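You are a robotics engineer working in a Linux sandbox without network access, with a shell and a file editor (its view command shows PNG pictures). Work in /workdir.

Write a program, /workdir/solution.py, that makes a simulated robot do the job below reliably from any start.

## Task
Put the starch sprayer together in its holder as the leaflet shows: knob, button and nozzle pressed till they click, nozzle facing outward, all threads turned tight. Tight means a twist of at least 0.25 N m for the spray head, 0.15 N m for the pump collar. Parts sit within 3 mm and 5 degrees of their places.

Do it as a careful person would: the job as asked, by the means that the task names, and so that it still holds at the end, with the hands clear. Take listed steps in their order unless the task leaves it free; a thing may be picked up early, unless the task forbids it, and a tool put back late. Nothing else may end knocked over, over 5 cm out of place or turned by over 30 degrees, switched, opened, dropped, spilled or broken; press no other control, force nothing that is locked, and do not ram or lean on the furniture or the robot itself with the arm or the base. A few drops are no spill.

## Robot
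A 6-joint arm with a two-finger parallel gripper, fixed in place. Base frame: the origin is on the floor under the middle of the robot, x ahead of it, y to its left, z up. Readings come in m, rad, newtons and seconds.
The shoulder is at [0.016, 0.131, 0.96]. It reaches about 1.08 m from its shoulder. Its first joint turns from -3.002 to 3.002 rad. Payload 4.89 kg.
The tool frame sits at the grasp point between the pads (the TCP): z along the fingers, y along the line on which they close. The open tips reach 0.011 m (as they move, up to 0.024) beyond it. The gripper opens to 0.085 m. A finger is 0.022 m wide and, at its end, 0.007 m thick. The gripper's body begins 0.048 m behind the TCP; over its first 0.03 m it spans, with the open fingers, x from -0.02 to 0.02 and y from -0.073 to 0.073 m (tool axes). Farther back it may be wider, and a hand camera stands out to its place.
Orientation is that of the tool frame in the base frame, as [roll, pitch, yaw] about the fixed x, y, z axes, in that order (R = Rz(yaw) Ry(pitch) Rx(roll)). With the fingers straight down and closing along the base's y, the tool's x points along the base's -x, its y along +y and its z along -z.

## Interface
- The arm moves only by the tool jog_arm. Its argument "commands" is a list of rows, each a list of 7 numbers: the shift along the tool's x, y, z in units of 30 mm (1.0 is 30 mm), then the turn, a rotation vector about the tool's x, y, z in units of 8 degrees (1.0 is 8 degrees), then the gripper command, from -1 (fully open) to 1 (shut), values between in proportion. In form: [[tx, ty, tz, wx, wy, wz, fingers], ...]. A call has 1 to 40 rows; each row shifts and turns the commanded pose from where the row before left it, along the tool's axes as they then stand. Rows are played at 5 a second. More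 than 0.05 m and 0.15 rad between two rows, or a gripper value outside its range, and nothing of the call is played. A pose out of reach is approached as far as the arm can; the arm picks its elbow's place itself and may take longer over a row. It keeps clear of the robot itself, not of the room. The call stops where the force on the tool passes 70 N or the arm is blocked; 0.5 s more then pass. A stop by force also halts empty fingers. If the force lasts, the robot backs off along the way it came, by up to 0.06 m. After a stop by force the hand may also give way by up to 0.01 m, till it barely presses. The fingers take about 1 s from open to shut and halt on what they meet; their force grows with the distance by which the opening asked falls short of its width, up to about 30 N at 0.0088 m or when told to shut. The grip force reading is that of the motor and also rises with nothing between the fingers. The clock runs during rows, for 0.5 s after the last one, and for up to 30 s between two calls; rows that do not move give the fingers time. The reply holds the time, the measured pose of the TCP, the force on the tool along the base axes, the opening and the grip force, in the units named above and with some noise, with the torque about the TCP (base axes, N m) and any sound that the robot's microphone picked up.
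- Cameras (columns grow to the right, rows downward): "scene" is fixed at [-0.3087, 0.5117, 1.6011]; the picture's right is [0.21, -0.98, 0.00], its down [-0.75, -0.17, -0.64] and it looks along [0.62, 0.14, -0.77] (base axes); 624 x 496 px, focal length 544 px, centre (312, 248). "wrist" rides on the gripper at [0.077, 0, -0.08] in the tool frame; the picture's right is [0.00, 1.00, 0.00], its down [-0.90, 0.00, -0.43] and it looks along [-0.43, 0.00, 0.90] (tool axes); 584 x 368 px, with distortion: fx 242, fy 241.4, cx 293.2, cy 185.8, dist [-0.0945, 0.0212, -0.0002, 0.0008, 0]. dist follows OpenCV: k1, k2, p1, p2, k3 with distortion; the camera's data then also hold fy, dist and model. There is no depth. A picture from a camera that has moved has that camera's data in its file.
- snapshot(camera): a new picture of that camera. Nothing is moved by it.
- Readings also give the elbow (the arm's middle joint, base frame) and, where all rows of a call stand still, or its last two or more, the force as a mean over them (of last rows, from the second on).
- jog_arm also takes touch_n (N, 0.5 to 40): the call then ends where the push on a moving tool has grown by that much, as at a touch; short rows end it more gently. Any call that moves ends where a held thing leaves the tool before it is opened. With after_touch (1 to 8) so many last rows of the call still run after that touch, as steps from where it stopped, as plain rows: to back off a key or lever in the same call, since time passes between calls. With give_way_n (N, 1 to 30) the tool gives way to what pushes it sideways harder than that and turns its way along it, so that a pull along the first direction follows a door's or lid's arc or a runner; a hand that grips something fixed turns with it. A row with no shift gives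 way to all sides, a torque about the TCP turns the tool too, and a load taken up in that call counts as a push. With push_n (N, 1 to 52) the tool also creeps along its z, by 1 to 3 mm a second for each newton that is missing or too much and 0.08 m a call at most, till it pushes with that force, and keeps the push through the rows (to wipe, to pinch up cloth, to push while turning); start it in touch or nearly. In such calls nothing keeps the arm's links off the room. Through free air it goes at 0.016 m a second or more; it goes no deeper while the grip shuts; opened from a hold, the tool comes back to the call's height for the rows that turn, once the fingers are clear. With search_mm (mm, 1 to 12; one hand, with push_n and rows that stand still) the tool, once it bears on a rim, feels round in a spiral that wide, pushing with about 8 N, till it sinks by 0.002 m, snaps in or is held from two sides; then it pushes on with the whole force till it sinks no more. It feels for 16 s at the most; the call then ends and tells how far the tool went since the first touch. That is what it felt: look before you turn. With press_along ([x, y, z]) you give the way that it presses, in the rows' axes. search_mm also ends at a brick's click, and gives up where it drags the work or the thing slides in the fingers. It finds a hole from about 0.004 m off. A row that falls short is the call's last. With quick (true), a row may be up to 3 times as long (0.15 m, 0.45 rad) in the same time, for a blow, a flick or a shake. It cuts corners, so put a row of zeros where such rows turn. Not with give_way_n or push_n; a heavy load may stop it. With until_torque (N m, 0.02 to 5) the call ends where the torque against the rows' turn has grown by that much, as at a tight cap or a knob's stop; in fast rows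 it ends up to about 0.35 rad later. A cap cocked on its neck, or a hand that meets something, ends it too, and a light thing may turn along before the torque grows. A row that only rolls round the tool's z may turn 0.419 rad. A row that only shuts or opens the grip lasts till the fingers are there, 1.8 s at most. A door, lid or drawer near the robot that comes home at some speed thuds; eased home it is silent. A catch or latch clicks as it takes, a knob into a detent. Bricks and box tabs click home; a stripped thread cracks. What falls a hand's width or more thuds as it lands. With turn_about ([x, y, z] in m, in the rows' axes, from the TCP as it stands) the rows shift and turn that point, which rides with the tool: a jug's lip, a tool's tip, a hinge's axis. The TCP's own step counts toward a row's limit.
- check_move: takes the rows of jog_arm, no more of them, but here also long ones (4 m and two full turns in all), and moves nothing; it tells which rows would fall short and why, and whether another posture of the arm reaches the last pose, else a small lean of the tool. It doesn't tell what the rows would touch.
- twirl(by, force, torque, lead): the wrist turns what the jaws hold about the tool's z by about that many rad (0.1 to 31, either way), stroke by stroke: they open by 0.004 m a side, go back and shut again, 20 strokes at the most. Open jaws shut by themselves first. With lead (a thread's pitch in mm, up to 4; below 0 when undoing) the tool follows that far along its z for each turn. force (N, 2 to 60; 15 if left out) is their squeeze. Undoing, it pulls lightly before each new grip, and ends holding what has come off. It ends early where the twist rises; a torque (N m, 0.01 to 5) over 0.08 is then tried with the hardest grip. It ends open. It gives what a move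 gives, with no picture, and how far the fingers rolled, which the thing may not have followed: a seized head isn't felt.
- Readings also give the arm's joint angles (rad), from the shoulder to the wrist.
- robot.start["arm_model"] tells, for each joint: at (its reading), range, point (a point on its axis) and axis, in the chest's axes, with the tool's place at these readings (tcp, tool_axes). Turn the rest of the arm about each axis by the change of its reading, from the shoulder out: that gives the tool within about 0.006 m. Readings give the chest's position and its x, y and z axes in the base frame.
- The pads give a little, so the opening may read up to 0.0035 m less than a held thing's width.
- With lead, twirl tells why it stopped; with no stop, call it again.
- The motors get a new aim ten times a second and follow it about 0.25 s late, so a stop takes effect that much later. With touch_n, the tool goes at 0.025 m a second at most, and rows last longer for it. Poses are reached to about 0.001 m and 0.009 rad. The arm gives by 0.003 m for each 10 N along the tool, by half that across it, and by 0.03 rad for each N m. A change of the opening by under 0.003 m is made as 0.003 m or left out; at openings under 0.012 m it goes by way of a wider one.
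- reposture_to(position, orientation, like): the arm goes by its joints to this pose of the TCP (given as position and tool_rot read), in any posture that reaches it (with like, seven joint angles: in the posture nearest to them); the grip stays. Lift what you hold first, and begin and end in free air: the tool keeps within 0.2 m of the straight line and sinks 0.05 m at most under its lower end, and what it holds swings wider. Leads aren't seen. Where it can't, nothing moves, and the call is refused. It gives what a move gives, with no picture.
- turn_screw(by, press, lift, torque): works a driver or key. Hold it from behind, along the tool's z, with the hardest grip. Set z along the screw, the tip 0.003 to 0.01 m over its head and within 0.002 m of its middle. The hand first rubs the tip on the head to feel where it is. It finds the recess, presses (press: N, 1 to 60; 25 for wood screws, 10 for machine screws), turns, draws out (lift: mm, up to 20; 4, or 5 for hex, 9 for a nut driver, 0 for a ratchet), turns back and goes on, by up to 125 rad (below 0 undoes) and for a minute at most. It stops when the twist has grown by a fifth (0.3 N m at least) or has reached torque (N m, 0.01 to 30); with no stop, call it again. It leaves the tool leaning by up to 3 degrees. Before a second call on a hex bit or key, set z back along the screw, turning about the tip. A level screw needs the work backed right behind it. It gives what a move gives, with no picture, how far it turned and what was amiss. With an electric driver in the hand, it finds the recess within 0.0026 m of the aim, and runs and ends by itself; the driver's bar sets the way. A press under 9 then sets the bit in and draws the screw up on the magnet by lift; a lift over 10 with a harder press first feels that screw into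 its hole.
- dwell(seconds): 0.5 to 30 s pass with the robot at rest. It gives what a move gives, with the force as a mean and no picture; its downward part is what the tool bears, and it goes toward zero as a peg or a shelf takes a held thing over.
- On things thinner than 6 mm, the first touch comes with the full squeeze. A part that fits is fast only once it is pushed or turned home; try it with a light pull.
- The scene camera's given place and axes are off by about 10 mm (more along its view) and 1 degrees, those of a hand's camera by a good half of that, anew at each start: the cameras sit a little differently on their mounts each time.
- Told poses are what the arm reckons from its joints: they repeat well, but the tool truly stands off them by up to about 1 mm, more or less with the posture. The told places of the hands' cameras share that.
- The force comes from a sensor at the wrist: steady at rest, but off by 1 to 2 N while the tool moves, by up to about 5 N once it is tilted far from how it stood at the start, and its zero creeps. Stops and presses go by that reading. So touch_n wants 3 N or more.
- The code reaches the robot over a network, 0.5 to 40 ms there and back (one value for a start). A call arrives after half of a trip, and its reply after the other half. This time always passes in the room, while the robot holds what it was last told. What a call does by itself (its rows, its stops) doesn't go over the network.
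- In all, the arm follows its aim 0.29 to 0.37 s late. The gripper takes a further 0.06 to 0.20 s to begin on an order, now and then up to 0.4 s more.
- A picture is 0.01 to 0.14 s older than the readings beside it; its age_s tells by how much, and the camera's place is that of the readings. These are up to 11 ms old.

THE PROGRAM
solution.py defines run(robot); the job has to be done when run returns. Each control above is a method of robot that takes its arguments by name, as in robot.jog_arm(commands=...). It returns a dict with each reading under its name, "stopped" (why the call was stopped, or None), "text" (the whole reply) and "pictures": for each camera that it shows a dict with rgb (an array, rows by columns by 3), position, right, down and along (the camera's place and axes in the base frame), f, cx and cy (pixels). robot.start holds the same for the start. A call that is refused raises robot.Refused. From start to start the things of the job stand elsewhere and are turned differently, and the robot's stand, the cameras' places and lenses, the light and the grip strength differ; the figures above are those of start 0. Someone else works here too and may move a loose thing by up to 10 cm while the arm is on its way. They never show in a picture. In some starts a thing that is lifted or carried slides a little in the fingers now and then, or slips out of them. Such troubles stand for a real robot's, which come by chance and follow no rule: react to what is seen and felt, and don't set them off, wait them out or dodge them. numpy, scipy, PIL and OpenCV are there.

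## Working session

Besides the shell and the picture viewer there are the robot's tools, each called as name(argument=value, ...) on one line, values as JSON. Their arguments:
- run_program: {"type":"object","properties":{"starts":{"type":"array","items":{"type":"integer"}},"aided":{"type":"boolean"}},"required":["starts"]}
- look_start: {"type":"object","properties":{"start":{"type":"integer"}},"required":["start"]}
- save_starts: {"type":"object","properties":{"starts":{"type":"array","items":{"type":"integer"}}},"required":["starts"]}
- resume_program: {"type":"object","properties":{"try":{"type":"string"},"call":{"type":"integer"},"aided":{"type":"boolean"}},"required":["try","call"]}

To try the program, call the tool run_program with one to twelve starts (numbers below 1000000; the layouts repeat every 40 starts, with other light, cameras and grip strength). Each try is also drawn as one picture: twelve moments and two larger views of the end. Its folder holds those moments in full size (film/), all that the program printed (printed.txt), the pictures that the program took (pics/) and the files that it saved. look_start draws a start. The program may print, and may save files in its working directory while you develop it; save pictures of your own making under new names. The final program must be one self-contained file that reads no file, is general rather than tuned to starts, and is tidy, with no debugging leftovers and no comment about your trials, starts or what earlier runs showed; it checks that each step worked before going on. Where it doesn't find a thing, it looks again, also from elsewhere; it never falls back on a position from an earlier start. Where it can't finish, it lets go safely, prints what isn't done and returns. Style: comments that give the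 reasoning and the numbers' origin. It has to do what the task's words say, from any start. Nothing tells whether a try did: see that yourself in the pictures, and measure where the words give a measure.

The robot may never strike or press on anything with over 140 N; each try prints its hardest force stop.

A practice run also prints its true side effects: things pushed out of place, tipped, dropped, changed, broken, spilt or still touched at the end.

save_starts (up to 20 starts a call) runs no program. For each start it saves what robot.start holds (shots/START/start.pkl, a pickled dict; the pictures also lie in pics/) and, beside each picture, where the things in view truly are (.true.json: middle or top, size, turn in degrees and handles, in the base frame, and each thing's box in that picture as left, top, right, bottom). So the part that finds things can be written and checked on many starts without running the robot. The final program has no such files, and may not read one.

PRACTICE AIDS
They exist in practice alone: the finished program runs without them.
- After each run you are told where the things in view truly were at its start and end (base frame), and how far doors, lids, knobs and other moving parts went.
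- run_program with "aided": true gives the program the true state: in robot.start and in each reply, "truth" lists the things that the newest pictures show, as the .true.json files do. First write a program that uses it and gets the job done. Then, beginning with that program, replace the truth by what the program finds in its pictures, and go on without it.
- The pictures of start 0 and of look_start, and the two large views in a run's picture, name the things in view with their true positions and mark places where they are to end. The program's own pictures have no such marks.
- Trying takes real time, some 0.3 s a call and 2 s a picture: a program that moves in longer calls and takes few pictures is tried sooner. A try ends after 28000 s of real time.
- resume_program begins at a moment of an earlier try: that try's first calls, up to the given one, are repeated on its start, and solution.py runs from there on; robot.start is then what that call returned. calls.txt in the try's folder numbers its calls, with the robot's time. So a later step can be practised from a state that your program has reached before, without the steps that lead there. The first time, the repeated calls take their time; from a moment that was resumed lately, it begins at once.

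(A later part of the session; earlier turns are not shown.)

```bash
cd /workdir && cat src/40_vision* src/50_finding*
```

```text
# ---------------------------------------------------------------- pictures

def camera_pose(picture):
    """The camera's told pose in the base frame."""
    axes = np.column_stack([picture["right"], picture["down"], picture["along"]])
    return pose(1000 * np.array(picture["position"]), Rotation.from_matrix(axes).as_rotvec())


def lens(picture):
    """Camera matrix and distortion. The told centre counts from a pixel's corner, OpenCV from its middle."""
    matrix = np.array([[picture["f"], 0, picture["cx"] - 0.5],
                       [0, picture.get("fy", picture["f"]), picture["cy"] - 0.5], [0, 0, 1]])
    return matrix, np.array(picture.get("dist", np.zeros(5)), float)


def calibrate(pictures):
    """How the hand camera truly sits on its mount (it is off by up to 10 mm), as a pose in its told axes.

    The two sight lines to a feature seen from two places must meet; the mount error is what makes them."""
    sift, matcher = cv2.SIFT_create(contrastThreshold=0.02, enable_precise_upscale=True), cv2.BFMatcher()
    rays, marks = [], []
    for picture in pictures:
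        spots, mark = sift.detectAndCompute(cv2.cvtColor(picture["rgb"], cv2.COLOR_RGB2GRAY), None)
        small = [k for k, spot in enumerate(spots) if spot.size < 8]  # big blobs shift with the viewpoint
        flat = cv2.undistortPointsIter(np.float64([[spots[k].pt] for k in small]), *lens(picture), None, None,
                                       (cv2.TERM_CRITERIA_COUNT, 30, 0))[:, 0]
        rays.append(np.column_stack([flat, np.ones(len(flat))]))
        marks.append(mark[small])
    matches = [(i, j, *rays[i][best.queryIdx], *rays[j][best.trainIdx])
               for i in range(len(pictures)) for j in range(i)
               for best, second in matcher.knnMatch(marks[i], marks[j], k=2) if best.distance < 0.75 * second.distance]
    matches = np.array(matches)
    matches = matches[length(matches[:, 2:5] - matches[:, 5:]) > 0.02]  # the fingers stand still in the picture
    told = np.array([camera_pose(picture) for picture in pictures])

    def misses(error, matches):
        cameras = told @ pose(error[:3], error[3:] * DEG)
        a, b = cameras[np.int32(matches[:, 0])], cameras[np.int32(matches[:, 1])]
        ray_a, ray_b = dot(a[:, :3, :3], matches[:, None, 2:5]), dot(b[:, :3, :3], matches[:, None, 5:])
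        line_a, line_b = np.cross(b[:, :3, 3] - a[:, :3, 3], ray_b), np.cross(b[:, :3, 3] - a[:, :3, 3], ray_a)
        slopes = [dot(line, camera[:, :3, k]) for line, camera in ((line_a, a), (line_b, b)) for k in (0, 1)]
        return pictures[0]["f"] * dot(line_b, ray_b) / np.linalg.norm(slopes, axis=0)

    error = np.zeros(6)
    for limit, scale in ((15, 2), (3, 0.5), (1.2, 0.3)):  # pixels; false matches drop out as the fit sharpens
        kept = matches[np.abs(misses(error, matches)) < limit]
        error = least_squares(misses, error, args=(kept,), loss="cauchy", f_scale=scale).x
    return pose(error[:3], error[3:] * DEG)


class View:
    """A picture with its camera's pose in the bench frame; for the hand camera also the tool's pose and opening."""

    def __init__(self, picture, camera, tool=None, opening=None, gain=1.0):
        self.camera, self.tool, self.evidence = camera, tool, {}
        self.matrix, self.distortion = lens(picture)
        self.rgb = cv2.GaussianBlur(np.float32(picture["rgb"]), (0, 0), 0.7) * np.float32(gain)
        self.height, self.width = self.rgb.shape[:2]
        # Edges as a doubled-angle field on a twice finer grid, measured against the local brightness,
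        # so that an edge counts as much in a shadow as in the light.
        fine = cv2.resize(self.rgb, None, fx=2, fy=2, interpolation=cv2.INTER_CUBIC)
        level = fine.mean(2, keepdims=True) + 30
        gx, gy = (cv2.Sobel(fine, cv2.CV_32F, k, 1 - k) / (4 * level) for k in (1, 0))
        self.field = np.dstack([dot(gx, gx) - dot(gy, gy), 2 * dot(gx, gy)])
        capped = self.field / (length(self.field)[..., None] + 0.04 ** 2)
        self.soft_field = cv2.GaussianBlur(cv2.resize(capped, (self.width, self.height), interpolation=cv2.INTER_AREA),
                                           (0, 0), 1.2)
        self.open = np.zeros((self.height, self.width), np.uint8)  # where neither border nor fingers are
        self.open[4:-4, 4:-4] = 1
        if tool is not None:
            centres, radii = hand_balls(opening)
            skin = centres[:, None] + (radii[:, None, None] + 1) * np.vstack([np.eye(3), -np.eye(3)])
            for side in (1, -1):
                finger = skin[(side * centres[:, 1] > 0) & (centres[:, 2] > -70)].reshape(-1, 3)
                cv2.fillConvexPoly(self.open, cv2.convexHull(np.int32(self.project(carry(tool, finger)) + 0.5)), 0)
            self.open[-25:] = 0  # the gripper's body
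        self.soft_field *= self.open[..., None]

    @property
    def eye(self):
        return self.camera[:3, 3]

    def project(self, points):
        """Pixels of points; those behind the camera land outside the picture."""
        own = (points - self.eye) @ self.camera[:3, :3]
        depth = np.maximum(own[..., 2], 1e-3)
        x, y = np.clip(own[..., 0] / depth, -9, 9), np.clip(own[..., 1] / depth, -9, 9)
        k1, k2, p1, p2 = self.distortion[:4]
        r2 = x * x + y * y
        bulge = 1 + r2 * (k1 + r2 * k2)
        bent = np.stack([x * bulge + 2 * p1 * x * y + p2 * (r2 + 2 * x * x),
                         y * bulge + 2 * p2 * x * y + p1 * (r2 + 2 * y * y)], -1)
        return bent * np.diag(self.matrix)[:2] + self.matrix[:2, 2]

    def read(self, image, pixels):
        cell = np.int32(pixels.clip(0, (self.width - 1, self.height - 1)) + 0.5)
        return image[cell[..., 1], cell[..., 0]]

    def sees(self, points, things):
        """Which points lie in the picture with neither the fingers nor one of the things before them."""
        seen = self.read(self.open, self.project(points)) > 0
        for shape, T in things:
            seen[seen] = ~shape.hides(T, points[seen], self.eye)
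        return seen

    def normals(self, points, ways):
        """Pixels of edge points and the unit normals of their edges in the picture."""
        pixels = self.project(points)
        run = unit(self.project(points + 0.1 * ways) - pixels)
        return pixels, np.stack([run[..., 1], -run[..., 0]], -1)

    def edge_near(self, pixels, normals, reach):
        """How far along its normal each pixel has an edge of its own direction, and how clear that is (0 to 1)."""
        offsets = np.arange(-np.ceil(2.5 * reach) - 0.5, np.ceil(2.5 * reach) + 1, 0.5)
        spots = np.float32(2 * (pixels[:, None] + offsets[:, None] * normals[:, None]) + 0.5)
        field = cv2.remap(self.field, spots, None, cv2.INTER_LINEAR)
        strength = np.sqrt(dot(field, doubled(normals)[:, None]).clip(min=0))
        before, here, after = strength[:, :-2], strength[:, 1:-1], strength[:, 2:]
        clear = here ** 2 / (here ** 2 + 0.03 ** 2) * ((here > before) & (here >= after))
        offset = offsets[1:-1] + 0.25 * (after - before) / np.maximum(2 * here - before - after, 1e-9)
        best = np.argmax(clear * here ** 0.3 * np.exp(-0.5 * (offset / reach) ** 2), 1)[:, None]
        clear = np.take_along_axis(clear, best, 1)[:, 0]
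        return np.take_along_axis(offset, best, 1)[:, 0] * (clear > 0), clear


def doubled(normals):
    return np.stack([normals[..., 0] ** 2 - normals[..., 1] ** 2, 2 * normals[..., 0] * normals[..., 1]], -1)


def rough_match(shape, poses, view, step):
    """For many poses at once, how well the shape's edges run along the picture's, to about two pixels.
    Clutter and hidden edges average to nothing."""
    pixels, normals = view.normals(*shape.edges(poses, view.eye, step))
    return np.mean(dot(view.read(view.soft_field, pixels), doubled(normals)), -1)


def match_edges(shape, T, view, things, reach):
    """Pairs the shape's visible edge points with the picture's edges. Gives the points, the pixels that each moves
    across its edge for a mm along x, y and z, how far off the picture's edge lies, and how clear that is."""
    points, ways = shape.edges(T, view.eye, np.clip(length(shape.high - shape.low) / 30, 1.5, 5))
    seen = length(ways) > 0
    seen[seen] = view.sees(points[seen], [(shape, T)] + things)
    points, ways = points[seen], ways[seen]
    if not len(points):
        return points, points, np.zeros(0), np.zeros(0)
    pixels, normals = view.normals(points, ways)
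    push = np.column_stack([dot(view.project(points + 0.1 * k) - pixels, normals) / 0.1 for k in np.eye(3)])
    return (points, push, *view.edge_near(pixels, normals, reach))


def pose_slopes(points, push, pivot):
    """Pixels that edge points move for a mm along, and a degree about, each axis of the pivot."""
    push = push @ pivot[:3, :3]
    return np.hstack([push, np.cross(carry(inverse(pivot), points), push) * DEG])


def best_step(rows, reach, slack, so_far):
    """Least squares on (slopes, offsets, clearness) rows that ignores stray edges and keeps the sum of all steps
    within about `slack`."""
    slope, offset, clear = (np.concatenate(column) for column in zip(*rows))
    step, stiffness = np.zeros(len(slack)), 1 / np.square(slack)
    for _ in range(4):
        weight = clear / (1 + ((offset - slope @ step) / (0.6 * reach)) ** 2) ** 2 / (2 * reach ** 2)
        step = np.linalg.solve(slope.T * weight @ slope + np.diag(stiffness),
                               slope.T * weight @ offset - stiffness * so_far)
    return step


def fit(shape, start, views, things, slack, reaches=(4, 3, 2, 1.5, 1, 1, 0.7), axes=np.eye(4)):
    """The pose near `start` that lays the shape's visible edges on those of the views.

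    `slack` says how far it may plausibly stray: mm along and degrees about the three `axes`."""
    T, change, pivot = start, np.zeros(6), axes.copy()
    pivot[:3, 3] = carry(start, shape.middle[None])[0]
    for reach in reaches:
        matches = [match_edges(shape, T, view, things, reach) for view in views]
        rows = [(pose_slopes(points, push, pivot @ pose(change[:3])), offset, clear)
                for points, push, offset, clear in matches]
        change += best_step(rows, reach, slack, change)
        T = pivot @ pose(change[:3], change[3:] * DEG) @ inverse(pivot) @ start
    return T


def edge_support(shape, T, views, things):
    """The share of the shape's visible edges that the views confirm, and how many points that rests on."""
    matches = [match_edges(shape, T, view, things, 0.8) for view in views]
    marks = np.concatenate([clear * np.exp(-0.5 * (offset / 0.8) ** 2) for _, _, offset, clear in matches])
    return marks.sum() / (len(marks) + 10), len(marks)


def fit_mount(shape, T, views, things, reaches):
    """Fits a known shape and the hand camera's seat on its mount together, and corrects the views.
    Gives the shape's pose and the seat's correction in the camera's axes."""
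    seat, change = np.eye(4), np.zeros(12)
    for reach in reaches:
        rows = []
        for view in views:
            points, push, offset, clear = match_edges(shape, T, view, things, reach)
            rows.append((np.hstack([pose_slopes(points, push, T), -pose_slopes(points, push, view.camera)]),
                         offset, clear))
        step = best_step(rows, reach, (20, 20, 5, 1, 1, 5, 6, 6, 6, 1, 1, 1), change)
        change += step
        T, nudge = T @ pose(step[:3], step[3:6] * DEG), pose(step[6:9], step[9:] * DEG)
        seat = seat @ nudge
        for view in views:
            view.camera = view.camera @ nudge
    return T, seat


# ---------------------------------------------------------------- finding things

def ramp(value, zero, one):
    return np.clip((value - zero) / (one - zero), 0, 1)


def best(candidates):
    """Of (score, pose) pairs, the one that scores highest."""
    return max(candidates, key=lambda candidate: candidate[0], default=(0, None))


def peaks(scores, places, apart, count):
    """Indices of the highest scores above zero whose places lie well apart."""
    scores, found = scores.copy(), []
    while len(found) < count and scores.max(initial=0) > 0:
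        found.append(np.argmax(scores))
        scores[length(places - places[found[-1]]) < apart] = 0
    return found


def climb(score, poses, spread, rounds, settle=lambda poses: poses):
    """Random search: keeps the best poses and tries others around them, ever nearer.
    `spread` is in mm along and degrees about the frame's axes."""
    random = np.random.default_rng(1)
    for k in range(rounds):
        kept = np.resize(poses[np.argsort(-in_batches(score, poses))[:12]], (300, 4, 4))
        jolt = random.normal(size=(300, 6)) * spread * 0.65 ** k
        jolt[:12] = 0
        poses = settle(pose(kept[:, :3, 3] + jolt[:, :3], jolt[:, 3:] * DEG) @ pose(-kept[:, :3, 3]) @ kept)
    return poses[np.argmax(score(poses))]


def find_bench(view, reach, turn, height):
    """How well the fixture's edges match the view, and its pose, sought within `reach` mm and `turn` degrees.

    Whatever the light's cast, the wooden stands are browner than the table round them and than the bottle."""
    red, green, blue = cv2.split(view.rgb)
    brown = cv2.GaussianBlur(ramp(np.minimum(red - green, green - blue) / (red + 20), 0, 0.3), (0, 0), 2)
    around = np.column_stack(grid(np.arange(-220, 190, 45.0), np.arange(-200, 170, 45.0), [0]))
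    around = np.vstack([around[FIXTURE.distance(around) > 20], np.tile([0, 0, 75], (12, 1))])
    wood = FIXTURE.filling(40)

    def colour(poses):
        inside, outside = (view.read(brown, view.project(carry(poses, points))).mean(-1) for points in (wood, around))
        return inside - outside

    def score(poses):
        return colour(poses) + rough_match(LANDMARKS, poses, view, 12)

    x, y, turn = grid(*[np.arange(-reach, reach + 1, 20.0)] * 2, np.arange(-turn, turn + 1, 10) * DEG)
    places = np.column_stack([x, y, 0 * x + height])
    shown = view.sees(places, [])
    poses = pose(places[shown], np.outer(turn[shown], UP))
    found = []
    ends = carry(poses, np.array([[-150.0, 0, 0], [0, 0, 0]])).reshape(-1, 6)  # of the rack and the holder
    for k in peaks(in_batches(colour, poses), ends, 70, 12):
        T = climb(score, poses[k:k + 1], (12, 12, 0, 0, 0, 6), 7)
        T = fit(LANDMARKS, T, [view], [(BOTTLE, T)], (10, 10, 10, 1, 1, 3), (3, 2, 1.5, 1))
        share, count = edge_support(LANDMARKS, T, [view], [(BOTTLE, T)])
        found.append((share * min(1, count / 300), stood(T, height)))
    return best(found)


def evidence(part, view):
    """How much each pixel looks like the part (0 to 1). The views are balanced so that the table reads 128."""
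    if part not in view.evidence:
        hue, saturation, value = cv2.split(cv2.cvtColor(view.rgb / 128, cv2.COLOR_RGB2HSV))
        if part.colour == "black":
            like = ramp(value, 0.6, 0.4) * ramp(saturation, 0.45, 0.25)
        elif part.colour == "grey":  # like the table: only light and shade set it off
            around = cv2.medianBlur(np.uint8(np.clip(100 * value, 1, 255)), 41) / 100
            like = ramp(np.abs(value / around - 1), 0.03, 0.25) * ramp(saturation, 0.45, 0.25)
        else:
            middle, width = part.colour
            like = np.exp(-0.5 * (wrap((hue - middle) * DEG) / (width * DEG)) ** 2) * ramp(saturation, 0.2, 0.45)
        view.evidence[part] = cv2.GaussianBlur(np.float32(like), (0, 0), 1)
    return view.evidence[part]


def colour_support(part, T, views, things):
    """The share of the part's visible body that has its colour."""
    body = carry(T, part.flesh)
    marks = [view.read(evidence(part, view), view.project(body[view.sees(body, things)])) for view in views]
    return np.concatenate(marks).sum() / (sum(map(len, marks)) + 5)


def likeness(part, poses, views):
    """For many poses at once, how well the views show the part there by its colour and its edges."""
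    step = length(part.high - part.low) / 12
    return sum((0.5 * view.read(evidence(part, view), view.project(carry(poses, part.flesh))).mean(-1)
                + rough_match(part, poses, view, step) for view in views), np.zeros(len(poses)))


def likely_spots(part, views, things, heights, count):
    """Points over the bench, well apart, at which the views agree on the part's colour."""
    spots = np.column_stack(grid(np.arange(-450, 297, 5.0), np.arange(-405, 270, 5.0), heights))
    pixels = [view.project(spots) for view in views]
    marks = np.array([view.read(evidence(part, view) * view.open, p) for view, p in zip(views, pixels)])
    worth = marks.sum(0) > 0.8
    spots, marks, seen = spots[worth], marks[:, worth], []
    for view in views:
        behind = view.eye + (spots - view.eye) * view.eye[2] / (view.eye[2] - spots[:, 2:] + 1e-9)
        seen.append(view.sees(behind if part.colour in ("black", "grey") else spots, things))  # against bare table
    score = np.sum(marks * seen, 0) / (np.sum(seen, 0) + 1)
    return spots[peaks(score - 0.15, spots[:, :2], 25, count)]


def pose_at(part, spot, views, things, upright):
    """The pose that best explains the views, given that some bit of the part is at the spot."""
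    views = sorted((v for v in views if v.sees(spot[None], things)[0]), key=lambda v: length(v.eye - spot))[:4]

    def score(poses):
        return likeness(part, poses @ pose(-part.middle), views)

    def settle(poses):
        lowest = carry(poses, part.skin - part.middle)[..., 2].min(-1)
        poses[:, 2, 3] -= lowest * (lowest < 6)
        return poses

    random = np.random.default_rng(2)
    count = 300 if upright else 2500
    turns = about("z", random.uniform(-np.pi, np.pi, count))
    if not upright:
        turns = turns @ about("y", np.arccos(random.uniform(-1.2, 1.2, count).clip(-1, 1))) @ turns[::-1]
    poses = pose(spot) @ turns @ pose(part.middle - random.choice(part.flesh, count))
    if upright:
        poses[:, 2, 3] = part.middle[2] + part.stands
        T = climb(score, poses, (5, 5, 0, 0, 0, 20), 4)
    else:
        T = climb(score, settle(poses), (5, 5, 3, 15, 15, 15), 6, settle)
    return T @ pose(-part.middle)


def other_ways(part, T, views, may_flip):
    """The pose T with those that are easily taken for it: end for end, and spun about the part's axis."""
    ends = [T, T @ along("z", part.high[2]) @ DOWN][:1 + may_flip]
    spins = [end @ about("z", np.arange(0, 360, 3) * DEG) for end in ends if not part.round]
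    return ends + [poses[np.argmax(likeness(part, poses, views))] for poses in spins]


def pose_in_hand(part, expected, view, tips):
    """The held part's pose: it may have slid along the pads, and a long one may have swung between them."""
    pivot = view.tool @ along("z", tips - 5)

    def likeliest(*ranges):
        x, z, swing = grid(*ranges)
        poses = pivot @ pose(np.column_stack([x, 0 * x, z])) @ about("y", swing * DEG) @ inverse(pivot) @ expected
        return poses[np.argmax(likeness(part, poses, [view]))]

    spin = 0.01 if part.round else 2
    level, free = (1, 0.3, 0.01, 0.01, 0.01, spin), (2, 0.3, 2, 1, 4, spin)
    tries = [(expected, level, 0), (likeliest(np.arange(-14, 14.1, 0.5), [0], [0]), level, 0.5), (expected, free, 1.3)]
    if part.high[2] > 40:
        tries += [(likeliest(np.arange(-12, 13, 2), np.arange(0, 11, 2), swings), free, 1.5)
                  for swings in ([0], np.r_[-12:13:3, -90:91:7.5])]
    found = []
    for T, slack, doubt in tries:
        T = fit(part, T, [view], [], slack, (3, 2, 1.5, 1, 1, 0.7), view.tool)
        share, count = edge_support(part, T, [view], [])
        # One picture tells depth and swing poorly. A change must explain it better than chance would, and
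        # chance goes with the root of the number of edge points in sight.
        found.append((share - doubt / np.sqrt(count + 1), T))
    return best(found)[1]


def white_balance(views):
    """Gains that make the grey table read 128 in each channel."""
    table = np.column_stack(grid(np.arange(-250, 280, 15.0), np.arange(-380, 180, 15.0), [0]))
    things = [(FIXTURE, HERE), (BOTTLE, HERE)]
    return 128 / np.median(np.vstack([v.read(v.rgb, v.project(table[v.sees(table, things)])) for v in views]), 0)


def find_nearby(shape, views, xs, ys, turns, step):
    """Of all these places and turns on the bench, the one at which the shape best matches the views."""
    x, y, turn = grid(xs, ys, turns * DEG)
    poses = pose(np.column_stack([x, y, 0 * x]), np.outer(turn, UP))
    return poses[np.argmax(in_batches(lambda some: sum(rough_match(shape, some, view, step) for view in views), poses))]


def find_leaflet(views, things):
    """The leaflet leans at the back of the bench, a little differently each time."""
    T = find_nearby(SHEET, views, np.arange(-60, 100, 5.0), np.arange(150, 260, 4.0), np.arange(-9, 9.1, 1), 30)
    return fit(SHEET, T, views, things, (10, 10, 0.01, 0.01, 0.01, 2), (3, 2, 1.5, 1))
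```

```bash
cd /workdir && cat src/60_cell*
```

```text
# ---------------------------------------------------------------- looking and moving about

def standing(x, y, z, towards, tilt=0):
    """Tool pose with the fingers down and the camera towards that bearing; a positive tilt lowers the camera."""
    return pose((x, y, z), towards * DEG * UP) @ DOWN @ about("y", -tilt * DEG)


# Together the high views show every corner of the bench past the rack and the bottle. The low ones, with their
# slant, pin the camera's mount down.
HIGH_VIEWS = [standing(*v) for v in ((0, -170, 250, -90), (-40, 40, 250, -90), (110, 100, 230, 0, -18),
                                     (120, -90, 240, -20, -5), (-150, -60, 240, -170, 10), (-110, 110, 250, 160, -10))]
LOW_VIEWS = [standing(*v) for v in ((-50, -30, 165, -150, -25), (0, 30, 175, -90, 25), (10, -40, 170, -60, -25))]
HOME = standing(-40, -20, 280, -90)
OVER_ALL = 125  # clears the tallest loose part, wherever it may stand
PLAUSIBLE = 0.2  # edge support times colour support: true matches give over 0.3, chance ones rarely over 0.2


class Cell:
    """What is known of the bench, and the ways to look at it and move over it."""

    def __init__(self, robot):
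        self.robot, self.arm = robot, Arm(robot)
        self.mount, self.gain = HERE, 1.0
        self.places = {FIXTURE: HERE, BOTTLE: HERE, ROOM: HERE, LEAFLET: pose((20, 170, 0))}
        self.done = []  # the parts that are fitted
        self.unsure = set()  # parts that may lie any way up
        # Where to look first for a part: later, where it was taken from and where it was going.
        self.likeliest = {part: [] for part in PARTS}
        self.likeliest[PLUNGER] = [stood(hole.at, PLUNGER.stands) for hole in RACK_HOLES]
        self.refuted = {part: [] for part in PARTS}  # places that a closer look did not bear out
        self.views = []  # since anything last changed on the bench
        self.held, self.grip, self.width = None, HERE, 0.0  # the part in the hand, its pose there, the opening on it
        self.random = np.random.default_rng(0)

    def things(self, *but):
        return [(shape, T) for shape, T in self.places.items() if shape not in but]

    def loose(self):
        return [part for part in PARTS if part not in self.done and part is not self.held]

    # -- moving

    @property
    def pace(self):
        """Millimetres a row in free air."""
        return 25.0 if self.held else 40.0

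    def route(self, goal):
        """Stops on a clear way to the goal: straight up, across, and straight down."""
        arm, start, things = self.arm, self.arm.tool, self.things()
        load = carry(self.grip, self.held.skin) if self.held else np.zeros((0, 3))
        reach = np.vstack([hand_balls(arm.opening)[0], load])
        hang = max(T[2, 3] - carry(T, reach)[:, 2].min() for T in (start, goal))
        least = min(4, *arm.gap(np.array([start, goal]), arm.opening, things, load)) - 1

        # A loose part may have been moved, so the hand stays over the tallest. The lower a load is carried, the
        # less it bounces if it falls; the plunger stays in its rack till it is its turn.
        floor = 22 + max((p.high[2] for p in self.loose() if p is not PLUNGER), default=0) if self.held else OVER_ALL

        def cost(stops):
            poses = np.concatenate([arm.between(a, b, 10, 0.08) for a, b in zip([start] + stops, stops)])
            gaps = arm.gap(poses, arm.opening, things, load)
            rise = (poses[:, 2, 3] - hang - floor).clip(min=0) / 50 * bool(self.held)
            return np.sum(1 + rise + (15 - gaps).clip(min=0) ** 2 / 10) + 1e6 * (gaps.min() < least)

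        def plain():
            for height in hang + np.array([floor, floor + 45, 160, 205, 255]):
                a, b = (raised(T, max(0, height - T[2, 3])) for T in (start, goal))
                across = pose(b[:3, 3] - a[:3, 3])
                yield from ([a, *via, b, goal] for via in ([], [across @ a], [inverse(across) @ b], [HOME]))
                for short in (70, 100, 130) * (goal[2, 3] > a[2, 3] + 20 and bool(self.held)):  # and rise only there
                    near = pose(-short * unit(across[:3, 3] * (1, 1, 0))) @ goal
                    yield [a, raised(near, a[2, 3] - near[2, 3]), near, goal]

        def roundabout():  # near the end of its reach the arm can rise only by drawing in
            inward = unit(carry(inverse(arm.bench), SHOULDER[None])[0] * (1, 1, 0))
            for k in range(80):
                a, b = (pose(self.random.choice([0, 40, 90]) * inward + self.random.uniform(0, 180) * UP) @ T
                        for T in (start, goal))
                via = standing(*self.random.uniform((-200, -300, OVER_ALL + hang, -180, -40), (150, 80, 380, 180, 40)))
                yield [a, via, b, goal]

        for ways in (plain, roundabout):
            options = list(ways())
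            costs = [cost(stops) for stops in options]
            if min(costs) < 1e6:
                return options[np.argmin(costs)]
        return []

    def slipped(self):
        """Raises if the jaws have closed in on where the held part was."""
        if self.held and self.arm.opening < self.width - 0.5 * SQUEEZE:
            part, self.held = self.held, None
            self.lose(part)
            self.arm.note(self.robot.dwell(seconds=3))  # till it has stopped rolling
            self.views = []
            raise Trouble(f"the {part.name} left the fingers")

    def move(self, goal, step=40.0, **options):
        """Straight to the goal. False if a touch that was asked for ended the move."""
        for _ in range(4):
            arrived = self.arm.line(goal, step, **options)
            if "held thing" in self.arm.stopped:  # it may only have slid: see whether the jaws close in
                self.arm.shift((0, 0, 0), rest=4)
                self.slipped()
                continue
            self.slipped()
            if arrived or "touch_n" in options:
                return arrived
            break
        raise Trouble(f"the arm stopped: {self.arm.stopped}")

    def visit(self, goal):
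        """Goes to the goal by a clear way. False if there is none."""
        stops = self.route(goal)
        for stop in stops:
            if length(stop[:3, 3] - self.arm.tool[:3, 3]) > 2 or angle_between(stop, self.arm.tool) > 1.5 * DEG:
                self.descend(stop) if stop is goal else self.move(stop, self.pace)
        return bool(stops)

    def descend(self, goal):
        """Straight to the goal; from where the hand passes near something, slowly and ready to stop at a touch."""
        start = self.arm.tool
        poses = self.arm.between(start, goal, 5, 0.08)
        roomy = np.cumprod(self.arm.gap(poses, self.arm.opening, self.things()) > 12).sum()
        if roomy:
            self.move(poses[roomy - 1], self.pace)
        if roomy < len(poses) and not self.move(goal, 5, touch_n=10):
            self.move(start, 10)
            raise Trouble("the hand touched something on its way down")

    def travel(self, goal):
        if not self.visit(goal):
            raise Trouble("no clear way for the arm")

    # -- looking

    def picture(self):
        self.arm.shift((0, 0, 0), rest=1)  # a picture may be 0.14 s older than the pose told with it
        return self.robot.snapshot(camera="wrist")["pictures"]["wrist"], self.arm.told, self.arm.opening

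    def view(self, picture, told, opening):
        back = inverse(self.arm.bench)
        return View(picture, back @ camera_pose(picture) @ self.mount, back @ told, opening, self.gain)

    def look(self):
        return self.view(*self.picture())

    def keep(self, views):
        self.views = (self.views + views)[-18:]  # each takes up to 20 MB

    def tour(self, poses, margin):
        """Pictures from those of the poses that the arm can take."""
        roomy = self.arm.gap(np.array(poses), self.arm.opening, self.things()) > margin
        return [self.picture() for T, fine in zip(poses, roomy) if fine and self.visit(T)]

    def anywhere(self, count):
        low, high = (-330, -300, 150, -180, -30), (200, 130, 280, 180, 40)
        return [standing(*self.random.uniform(low, high)) for _ in range(count)]

    def look_closely(self, points, count, *but):
        """Views of the points from near by, past everything else and from well different sides."""
        arm, centre = self.arm, (points.min(0) + points.max(0)) / 2
        arm.jaws(WIDEST)
        spots = np.array([(25, 0, 40), (35, 65, 40), (35, -65, 40), (15, 0, 80), (25, 90, 80), (25, -90, 80),
                          (10, 0, 140), (10, 110, 160), (10, -110, 160)])  # in the tool frame, clear of the fingers
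        turns = np.array([standing(0, 0, 0, towards, tilt) for towards in range(0, 360, 20) for tilt in (-25, 0, 25)])
        poses = (pose(centre) @ turns[:, None] @ pose(-spots)).reshape(-1, 4, 4)
        for opening, margin in ((WIDEST, 12), (WIDEST / 2, 5), (0, 5)):  # the jaws may be shut from there
            poses = poses[arm.gap(poses, opening, self.things()) > margin]
        eyes = carry(poses, LENS_AT[None])[:, 0]
        points = self.random.choice(points, 12)
        hidden = np.any([shape.hides(T, np.tile(points, (len(eyes), 1)), np.repeat(eyes, 12, 0))
                         for shape, T in self.things(*but)], 0).reshape(-1, 12).mean(1)
        size = np.ptp(points, axis=0).max()
        cost = 8 * hidden + np.abs(length(eyes - centre) - max(125, 1.4 * size)) / 50
        views = []
        while len(views) < count and cost.min(initial=np.inf) < np.inf:
            k = np.argmin(cost + 0.4 * np.abs(arm.joints(poses) - arm.joints(arm.tool)).sum(1))
            cost[k] = np.inf
            if self.visit(poses[k]):
                views.append(self.look())
                apart = np.arccos(np.clip(unit(eyes - centre) @ unit(eyes[k] - centre), -1, 1))
                cost += 6 * ramp(apart, 55 * DEG, 0)
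        if not views:
            raise Trouble("no place to look from")
        self.keep(views)
        return views

    # -- the bench

    def find_the_bench(self):
        """Places the bench frame by the scene camera, and then more nearly by the hand camera."""
        arm, picture = self.arm, self.robot.start["pictures"]["scene"]
        for _ in range(4):
            support, bench = find_bench(View(picture, camera_pose(picture)), 1100, 180, TABLE)
            if support > 0.5:  # true matches give 0.6 to 0.9, chance ones about 0.4
                break
            # The arm may be in the way. Towards its own stand and upward it meets nothing.
            out = arm.told[:3, 3] * (1, 1, 0)
            arm.shift(40 * UP - unit(out) * np.clip(length(out) - 380, 0, 120) + 70 * np.cross(UP, unit(out)))
            picture = self.robot.snapshot(camera="scene")["pictures"]["scene"]
        else:
            raise Trouble("the holder is not in view")
        arm.bench = bench
        # The scene camera may be 70 mm out, so the hand turns only once it is well away from the wall.
        arm.shift(HOME[:3, 3] - arm.tool[:3, 3])
        arm.jaws(WIDEST)
        for T in (HOME, along("y", -60) @ HOME, along("x", -60) @ HOME):
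            self.move(T)
            support, bench = find_bench(self.look(), 120, 10, 0)
            if support > 0.45:
                arm.bench = arm.bench @ bench
                return
        raise Trouble("the holder is not where the scene camera showed it")

    def calibrate(self):
        """Finds the hand camera's seat and the bench frame to about 0.5 mm, the light's cast and the leaflet."""
        pictures = self.tour(HIGH_VIEWS, 20)
        for more in (LOW_VIEWS, self.anywhere(6), self.anywhere(6)):
            self.mount = calibrate([picture for picture, _, _ in pictures])
            for again in (False, True):
                views = [self.view(*p) for p in pictures]
                T = find_nearby(LANDMARKS, views, *[np.arange(-24, 25, 3.0)] * 2, np.arange(-3, 3.1, 1.5), 12)
                T, seat = fit_mount(LANDMARKS, T, views, [(BOTTLE, T)], (5, 4, 3, 2, 1.5, 1, 0.7, 0.7))
                support = edge_support(LANDMARKS, T, views, [(BOTTLE, T)])[0]
                self.mount, self.arm.bench = self.mount @ seat, self.arm.bench @ stood(T, T[2, 3])
                if not again:
                    pictures += self.tour(more, 12)
            if support > 0.6:  # a true fit gives about 0.8
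                break
        else:
            raise Trouble("the hand camera's pictures do not agree")
        self.gain = white_balance([self.view(*p) for p in pictures[:6]])
        self.views = [self.view(*p) for p in pictures]
        self.places[LEAFLET] = find_leaflet(self.views, self.things(LEAFLET, ROOM))

    # -- the parts

    def quality(self, part, T, views):
        """Edge support times colour support. Grey says nothing on a grey table, so there the edges count twice."""
        things = self.things(part)
        edges = edge_support(part, T, views, things)[0]
        return edges * (edges if part.colour == "grey" else colour_support(part, T, views, things))

    def can_rest(self, part, T):
        """A part neither floats nor sinks into things, except into the holes that are made for it."""
        if lean(T) < 20 * DEG and any(length((T - other)[:2, 3]) < 15 for other in self.likeliest[part]):
            return True
        return abs(clearance(carry(T, part.skin), 0, self.things(part))) < 5

    def best_of(self, part, guesses, views):
        """The best of the fits from these guesses: its quality and its pose. One that accounts for more edges, like
        a cap seen from its open side, counts for more, and upright gets the benefit of doubt."""
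        def merit(found):
            quality, T = found
            count = edge_support(part, T, views, self.things(part))[1]
            return quality * count ** 0.25 * (1.1 if lean(T) < 10 * DEG else 1)

        fits = [self.settled(part, T, views) for T in guesses]
        return max(((self.quality(part, T, views) * self.can_rest(part, T), T) for T in fits), key=merit)

    def settled(self, part, T, views):
        """The pose fitted to the views. If that stands on the bench or on the part's stand, it does so exactly."""
        things = self.things(part)
        if len(views) > 1:
            T = fit(part, T, views, things, (3, 3, 3, 8, 8, 8))
        if part is RING and lean(T) > 90 * DEG:  # it is the same either way up
            T = T @ pose(2 * RING.middle) @ DOWN
        for height in {0, part.stands}:
            if lean(T) < 9 * DEG and abs(T[2, 3] - height) < 2.5:
                return fit(part, stood(T, height), views, things, (3, 3, 0.01, 0.01, 0.01, 8), (3, 2, 1.5, 1, 1, 0.7))
        return T if len(views) > 1 else fit(part, T, views, things, (1, 1, 0.3, 1, 1, 2))

    def search(self, part, upright):
        """Looks for the part in the views so far, first where it is likeliest, and notes a plausible place."""
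        heights = [part.stands + 0.8 * part.high[2]] if upright else [5, 13, 25, 40, 82, 95, 125, 160]
        things = self.things(part)

        def judged(guesses):
            quality, T = self.best_of(part, guesses, self.views)
            middle = carry(T, part.middle[None])[0]
            return quality * 0.6 ** sum(length(middle - other) < 20 for other in self.refuted[part]), T

        found = [judged([T]) for T in self.likeliest[part]]
        for spot in likely_spots(part, self.views, things, heights, 8 if part.colour in ("black", "grey") else 3):
            if any(quality > 2 * PLAUSIBLE for quality, _ in found):
                break
            guess = pose_at(part, spot, self.views, things, upright)
            found.append(judged(other_ways(part, guess, self.views, not upright)))
        quality, T = best(found)
        if quality > (1.2 if upright else 0.6) * PLAUSIBLE:  # a closer look follows on any find
            self.places[part] = T

    def take_stock(self, needed, upright=False):
        """Checks all loose parts from above and looks for those that have gone, longest for the needed one."""
        for attempt in range(4):
            if attempt or len(self.views) < 5:
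                self.arm.jaws(WIDEST)
                self.keep([self.view(*p) for p in self.tour(self.anywhere(6) if attempt else HIGH_VIEWS, 12)])
            for part in self.loose():
                if part in self.places and self.gone(part, self.views):
                    self.lose(part)
            # The plainest parts first: once known, they no longer mislead the search for the others.
            for standing_only in (True, False)[not upright:]:
                for part in (TUBE, HEAD, KNOB, RING, COLLAR, NOZZLE, BUTTON, BARREL, PLUNGER):
                    if part in self.loose() and part not in self.places:
                        self.search(part, standing_only)
            if all(part in self.places for part in needed):
                return

    def lose(self, part):
        """Forgets where the part is, and which way up."""
        self.places.pop(part, None)
        self.unsure.add(part)

    def gone(self, part, views):
        """Whether the views show the part's place well, but not the part."""
        T, things = self.places[part], self.things(part)
        views = [v for v in views if v.sees(carry(T, part.flesh), things).mean() > 0.5]
        return bool(views) and self.quality(part, self.settled(part, T, views), views) < 0.7 * PLAUSIBLE

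    def track_bottle(self, views):
        """The bottle has play in its holder. Follows it, with what is fitted, by its rim or by the head."""
        anchor, shape = (HEAD, HEAD) if HEAD in self.done else (BOTTLE, RIM)
        was = self.places[anchor]
        T = fit(shape, was, views, self.things(anchor), (2, 2, 1, 0.3, 0.3, 3 * (anchor is HEAD) + 0.01))
        for thing in [BOTTLE] + self.done:
            self.places[thing] = T @ inverse(was) @ self.places[thing]

    def inspect(self, part):
        """Measures the part's pose from close by; raises if it is not there."""
        if part not in self.places:
            self.take_stock([part])
            if part not in self.places:
                raise Lost(f"the {part.name} is nowhere to be seen")
        T = self.places[part]
        points = carry(T, part.skin)
        on_bottle = points[:, 2].max() > 110 and np.hypot(*T[:2, 3]) < 80
        if on_bottle:
            points = points[points[:, 2] > points[:, 2].max() - 25]  # the rest may be sunk in it
        views = self.look_closely(points, 3 if part in self.unsure else 2, part)
        if on_bottle:
            self.track_bottle(views)
        unsure = part in self.unsure
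        quality, T = self.best_of(part, other_ways(part, T, views, unsure), views)
        quality *= 1 if unsure else 1.5  # just as it was expected, less evidence will do
        if unsure or quality < 2 * PLAUSIBLE:
            other = pose_at(part, points.mean(0), views, self.things(part), False)
            found = self.best_of(part, other_ways(part, other, views, True) + [T] * unsure, views)
            quality, T = found if unsure else best([(quality, T), found])
        if quality < PLAUSIBLE * (0.7 if part.colour == "grey" else 1):  # from close by, chance gives grey under 0.14
            self.refuted[part].append(carry(self.places[part], part.middle[None])[0])
            self.views = views  # the older ones may show it where it no longer is
            self.lose(part)
            raise Trouble(f"the {part.name} is not where it was thought to be")
        self.places[part] = T
        self.unsure.discard(part)
```

```bash
cd /workdir && cat src/70_plans*
```

```text
# ---------------------------------------------------------------- choosing how to take a part and put it down
# Costs have no unit: 1 is about as unwelcome as a 30 degree tilt of the hand, or 4 mm of room instead of plenty.

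LIFT = 60  # with the way back along the fingers, enough to draw the plunger out of the rack


@dataclass
class Grasp:
    tool: np.ndarray  # the tool's pose in the part's axes
    width: float
    opening: float  # of the jaws on the way in
    back: float  # the length of that way, along the fingers
    cost: float


@dataclass
class Goals:
    """Poses in which a part may be let go, what each costs, and from how high it has to be lowered there."""
    poses: np.ndarray
    costs: np.ndarray
    lowered: float


def squared(part, T):
    """A round part's pose spun so that its y axis lies level, or along the bench's if it stands on end."""
    if not part.round:
        return T
    return T @ about("z", np.arctan2(T[2, 1], T[2, 0]) if abs(T[2, 2]) < 0.999 else -heading(T) * np.sign(T[2, 2]))


def ways_to_hold(part, hold, T, failed):
    """Tool poses in the part's axes for one hold on the part at T, cheapest first, and their costs."""
    side, tilt, bite, aside, flip = grid(np.arange(0, 360, 10) * DEG, np.arange(-180, 180, 10) * DEG,
                                         (3, 5, 8, 12), (0, -4, 4, -7, 7, -9, 9), (0, np.pi) if hold.shift else (0,))
    contact = about("z", side) @ pose((0, hold.shift, hold.height))
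    G = (contact @ DOWN @ about("y", tilt) @ along("x", aside) @ along("z", bite - tip_reach(hold.width))
         @ about("z", flip))
    slant, slope = lean(T @ G @ DOWN), np.abs((T @ G)[:, 2, 1])
    lever = length(((T @ contact)[:, :3, 3] - carry(T, part.middle[None]))[:, :2])
    costs = (np.abs(tilt) / (45 * DEG) + (np.abs(tilt) > DEG) + (slant / (35 * DEG)) ** 2 + 6 * slope
             + np.abs(bite - hold.bite) / 4 + np.abs(aside) / 3 + lever / 25 + 0.5 * part.holds.index(hold))
    for tool in failed:  # what has failed is tried otherwise
        costs += 3 * (length((T @ G - tool)[:, :3, 3]) < 8) * (angle_between(T @ G, tool) < 25 * DEG)
    order = [k for k in np.argsort(costs, kind="stable") if slant[k] < 72 * DEG and slope[k] < 0.4]
    return G[order], costs[order]


def strain(arm, tools):
    """The cost of a wrist near the end of its roll."""
    return 2 * ramp(np.abs(arm.joints(tools)[..., 5]), 2.6, 3)


def workable(up):
    """Whether, with "up" lying like this in the tool's axes, the fingers neither point up nor close from below."""
    return (up[..., 2] < 0.1) & (np.abs(up[..., 1]) < 0.4)


def placing(arm, grip, width, goals, things):
    """The cheapest way to bring a part, held at `grip` in the tool frame, to one of the goals:
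    its cost, the tool's pose there and the opening that lets go. None if there is none."""
    tools = goals.poses @ inverse(grip)
    slant = lean(tools @ DOWN)
    costs = goals.costs + (slant / (45 * DEG)) ** 2 + strain(arm, tools)
    costs += 0.15 * np.abs(arm.joints(tools) - arm.joints(arm.tool)).sum(1)
    costs[~workable(tools[:, 2, :3])] = np.inf
    opening = width + 7
    checks = [(tools, width, 0.3, 0), (tools, opening, 0.3, 1), (raised(tools, goals.lowered / 2), width, 2, 1),
              (raised(tools, goals.lowered), width, 4, 1), (tools @ along("z", -30), opening, 4, 1)]
    for poses, jaws, least, weight in checks:
        left = np.flatnonzero(costs < np.inf)
        if not len(left):
            return None
        gaps = in_batches(partial(arm.gap, opening=jaws, things=things), poses[left])
        costs[left] += np.where(gaps > least, weight * 2 / (np.abs(gaps) + 1), np.inf)
    chosen = np.argmin(costs)
    return (costs[chosen], tools[chosen], opening) if costs[chosen] < np.inf else None


def way_in_costs(arm, part, T, G, width, openings, back, things, lifted):
    """For each of the openings, what it costs to reach each of the grasps G, close on the part and lift it out."""
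    centres, radii = hand_balls(width)
    fine = clearance(carry(G, centres), radii, [(part, HERE)]) > -1.3
    if not part.round:  # a pad that meets a spout or handle turns the part
        fine &= clearance(carry(G, centres), radii, [(Shape(*part.solids[1:]), HERE)]) > 1.5
    fine[fine] = arm.gap(T @ G[fine], width, things) > 1
    stages = ((0, 0), (10, 0), (back, 0), (back, 30), (back, LIFT))  # back along the fingers, then up
    tools = np.array([raised(T @ G[fine] @ along("z", -out), up) for out, up in stages])
    load = clearance(carry(tools @ inverse(G[fine]), part.skin), 0, things)
    free = (load.min(0) > load[0].clip(max=0) - 1.5) | (not lifted)  # it may touch whatever it stands on or in
    gaps = np.zeros((len(openings), len(G)))
    fine[fine] = free
    for k, opening in enumerate(openings):
        gaps[k, fine] = arm.gap(tools[:, free], opening, things + [(part, T)]).min(0)
    return np.where(gaps > 1, 4 / gaps.clip(min=1) + strain(arm, T @ G), np.inf)


def choose_grasp(arm, part, T, goals, things, failed=(), lifted=True):
    """A cheap grasp on the part at T from which it can be brought to one of the goals, or None."""
    chosen, enough, ends = None, np.inf, {}
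    ups = np.unique(goals.poses[:, 2, :3].round(3), axis=0)
    for back, hold in ((back, hold) for back in (25, 80) for hold in part.holds):
        if chosen and chosen.back < back:
            break
        G, costs = ways_to_hold(part, hold, T, failed)
        fits = workable(ups @ G[:, :3, :3]).any(1)
        G, costs = G[fits], costs[fits]
        for first in range(0, len(G), 72):
            if costs[first] > enough:
                break
            batch, openings = slice(first, first + 72), hold.width + np.array([18, 11, 6])
            options = costs[batch] + way_in_costs(arm, part, T, G[batch], hold.width, openings, back, things, lifted)
            for k in np.argsort(options.min(0))[:12]:
                cost, tool = options[:, k].min(), G[first + k]
                if cost > (chosen.cost if chosen else 1e9):
                    break
                key = np.round(inverse(tool)[:3, 2 * part.round:] + 0.001, 1).tobytes()  # a round part's spin is free
                if key not in ends:
                    ends[key] = placing(arm, inverse(tool), hold.width, goals, things)
                end = ends[key]
                if end and (not chosen or cost + end[0] < chosen.cost):
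                    chosen = Grasp(tool, hold.width, openings[np.argmin(options[:, k])], back, cost + end[0])
                    enough = costs[first + k] + 0.4 * (chosen.cost - costs[first + k])  # others will hardly do better
    return chosen


def seat(step, places):
    """Where the step's part belongs. The head starts 11.5 degrees round, since tight is that much over two turns on."""
    x, y, z = carry(places[step.onto], np.array([step.mouth]))[0]
    turn = {HEAD: 11.5 * DEG, NOZZLE: heading(places[step.onto])}.get(step.part, 0)
    return pose((x, y, z - step.depth), turn * UP)


def seat_goals(step, places):
    lowest = 0 if step.clicks else step.rests
    height, spin = grid(np.linspace(lowest, step.loose, 14 if step.loose > lowest else 1),
                        np.arange(0, 360, 15) * DEG if step.part.round else [0])
    return Goals(raised(seat(step, places), height) @ about("z", spin), (0.6 if step.clicks else 0.2) * height,
                 step.depth + 15)


def bench_goals(part, tip, things):
    """Poses, tipped by this angle, at the roomiest spots of the bench's free front. Slanted fingers reach under a
    small part, so one that won't topple may be let go a little over the bench."""
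    spots = np.column_stack(grid(np.arange(-160, 161, 20.0), np.arange(-290, -129, 20.0), [20]))
    room = clearance(spots[:, None], 0, [(shape, T) for shape, T in things if shape is not ROOM], 130)
    spots = spots[peaks(room - length(spots - (0, -220, 20)) / 10 + 50, spots, 90, 2)]
    turn, spin = grid(np.arange(0, 360, 20) * DEG, np.arange(0, 360, 10) * DEG if np.sin(tip) > 0.01 else [0])
    poses = (pose(spots)[:, None] @ about("z", turn) @ about("y", tip) @ about("z", spin) @ pose(-part.middle))
    poses = poses.reshape(-1, 4, 4)
    poses = raised(poses, -carry(poses, part.skin)[..., 2].min(1))
    height = carry(poses, part.middle[None])[:, 0, 2]
    falls = np.array([0.0] if tip == 0 and part in (TUBE, BARREL, PLUNGER, BUTTON) else [0, 3, 6, 10, 14])
    costs = (height - height.min()) / 4 + falls[:, None] / 3  # the lower it lies, the surer it stays
    return Goals(raised(poses, falls[:, None]).reshape(-1, 4, 4), costs.ravel(), 30)


def rolling_out(arm, part, T, things):
    """For a part that lies too near something to be gripped: the tool's pose with the shut fingertips on its back,
    and the stroke that rolls or slides it towards the open. None if the hand has no room even for that."""
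    middle, ways = carry(T, part.middle[None])[0], about("z", np.arange(0, 360, 15) * DEG)[:, :3, 0]
    walls = [(Shape(*ROOM.solids[1:]) if shape is ROOM else shape, at) for shape, at in things]
    room = clearance((carry(T, part.flesh) + 25 * ways[:, None])[:, :, None], 0, walls, 70)
    way = ways[np.argmax(room.mean(1) + room.min(1))]
    body = middle + np.column_stack(grid(np.arange(-20, 21.0), np.arange(-20, 21.0), np.arange(0, 56.0)))
    body = body[part.distance(carry(inverse(T), body)) < 0.3]
    back = body[np.argmax(body[:, 2] - 0.3 * length((body - middle)[:, :2]))]
    # A rolling part goes half as fast as the tips, so they start as far behind its back as they can.
    behind, tilt, spin = grid((4, 8, 12, 18), np.arange(0, 51, 10) * DEG, np.arange(4) * np.pi / 2)
    turns = about("z", np.arctan2(way[1], way[0])) @ about("y", tilt) @ about("z", spin) @ DOWN
    tips = carry(turns, np.column_stack(grid((-11, 11), (-7, 7), [tip_reach(0)])))
    tools = pose(back - np.outer(behind + (tips @ way).min(1), way) - np.outer(tips[..., 2].min(1), UP)) @ turns
    strokes = np.outer(2 * behind + 6, way)
    gaps = np.min([arm.gap(poses, 0, things) for poses in (tools, raised(tools, 25), pose(strokes) @ tools)], 0)
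    chosen = np.argmin(np.where(gaps > 1.5, tilt / (15 * DEG) - behind / 4 + 3 / gaps.clip(min=1), np.inf))
    return (tools[chosen], strokes[chosen]) if gaps[chosen] > 1.5 else None
```

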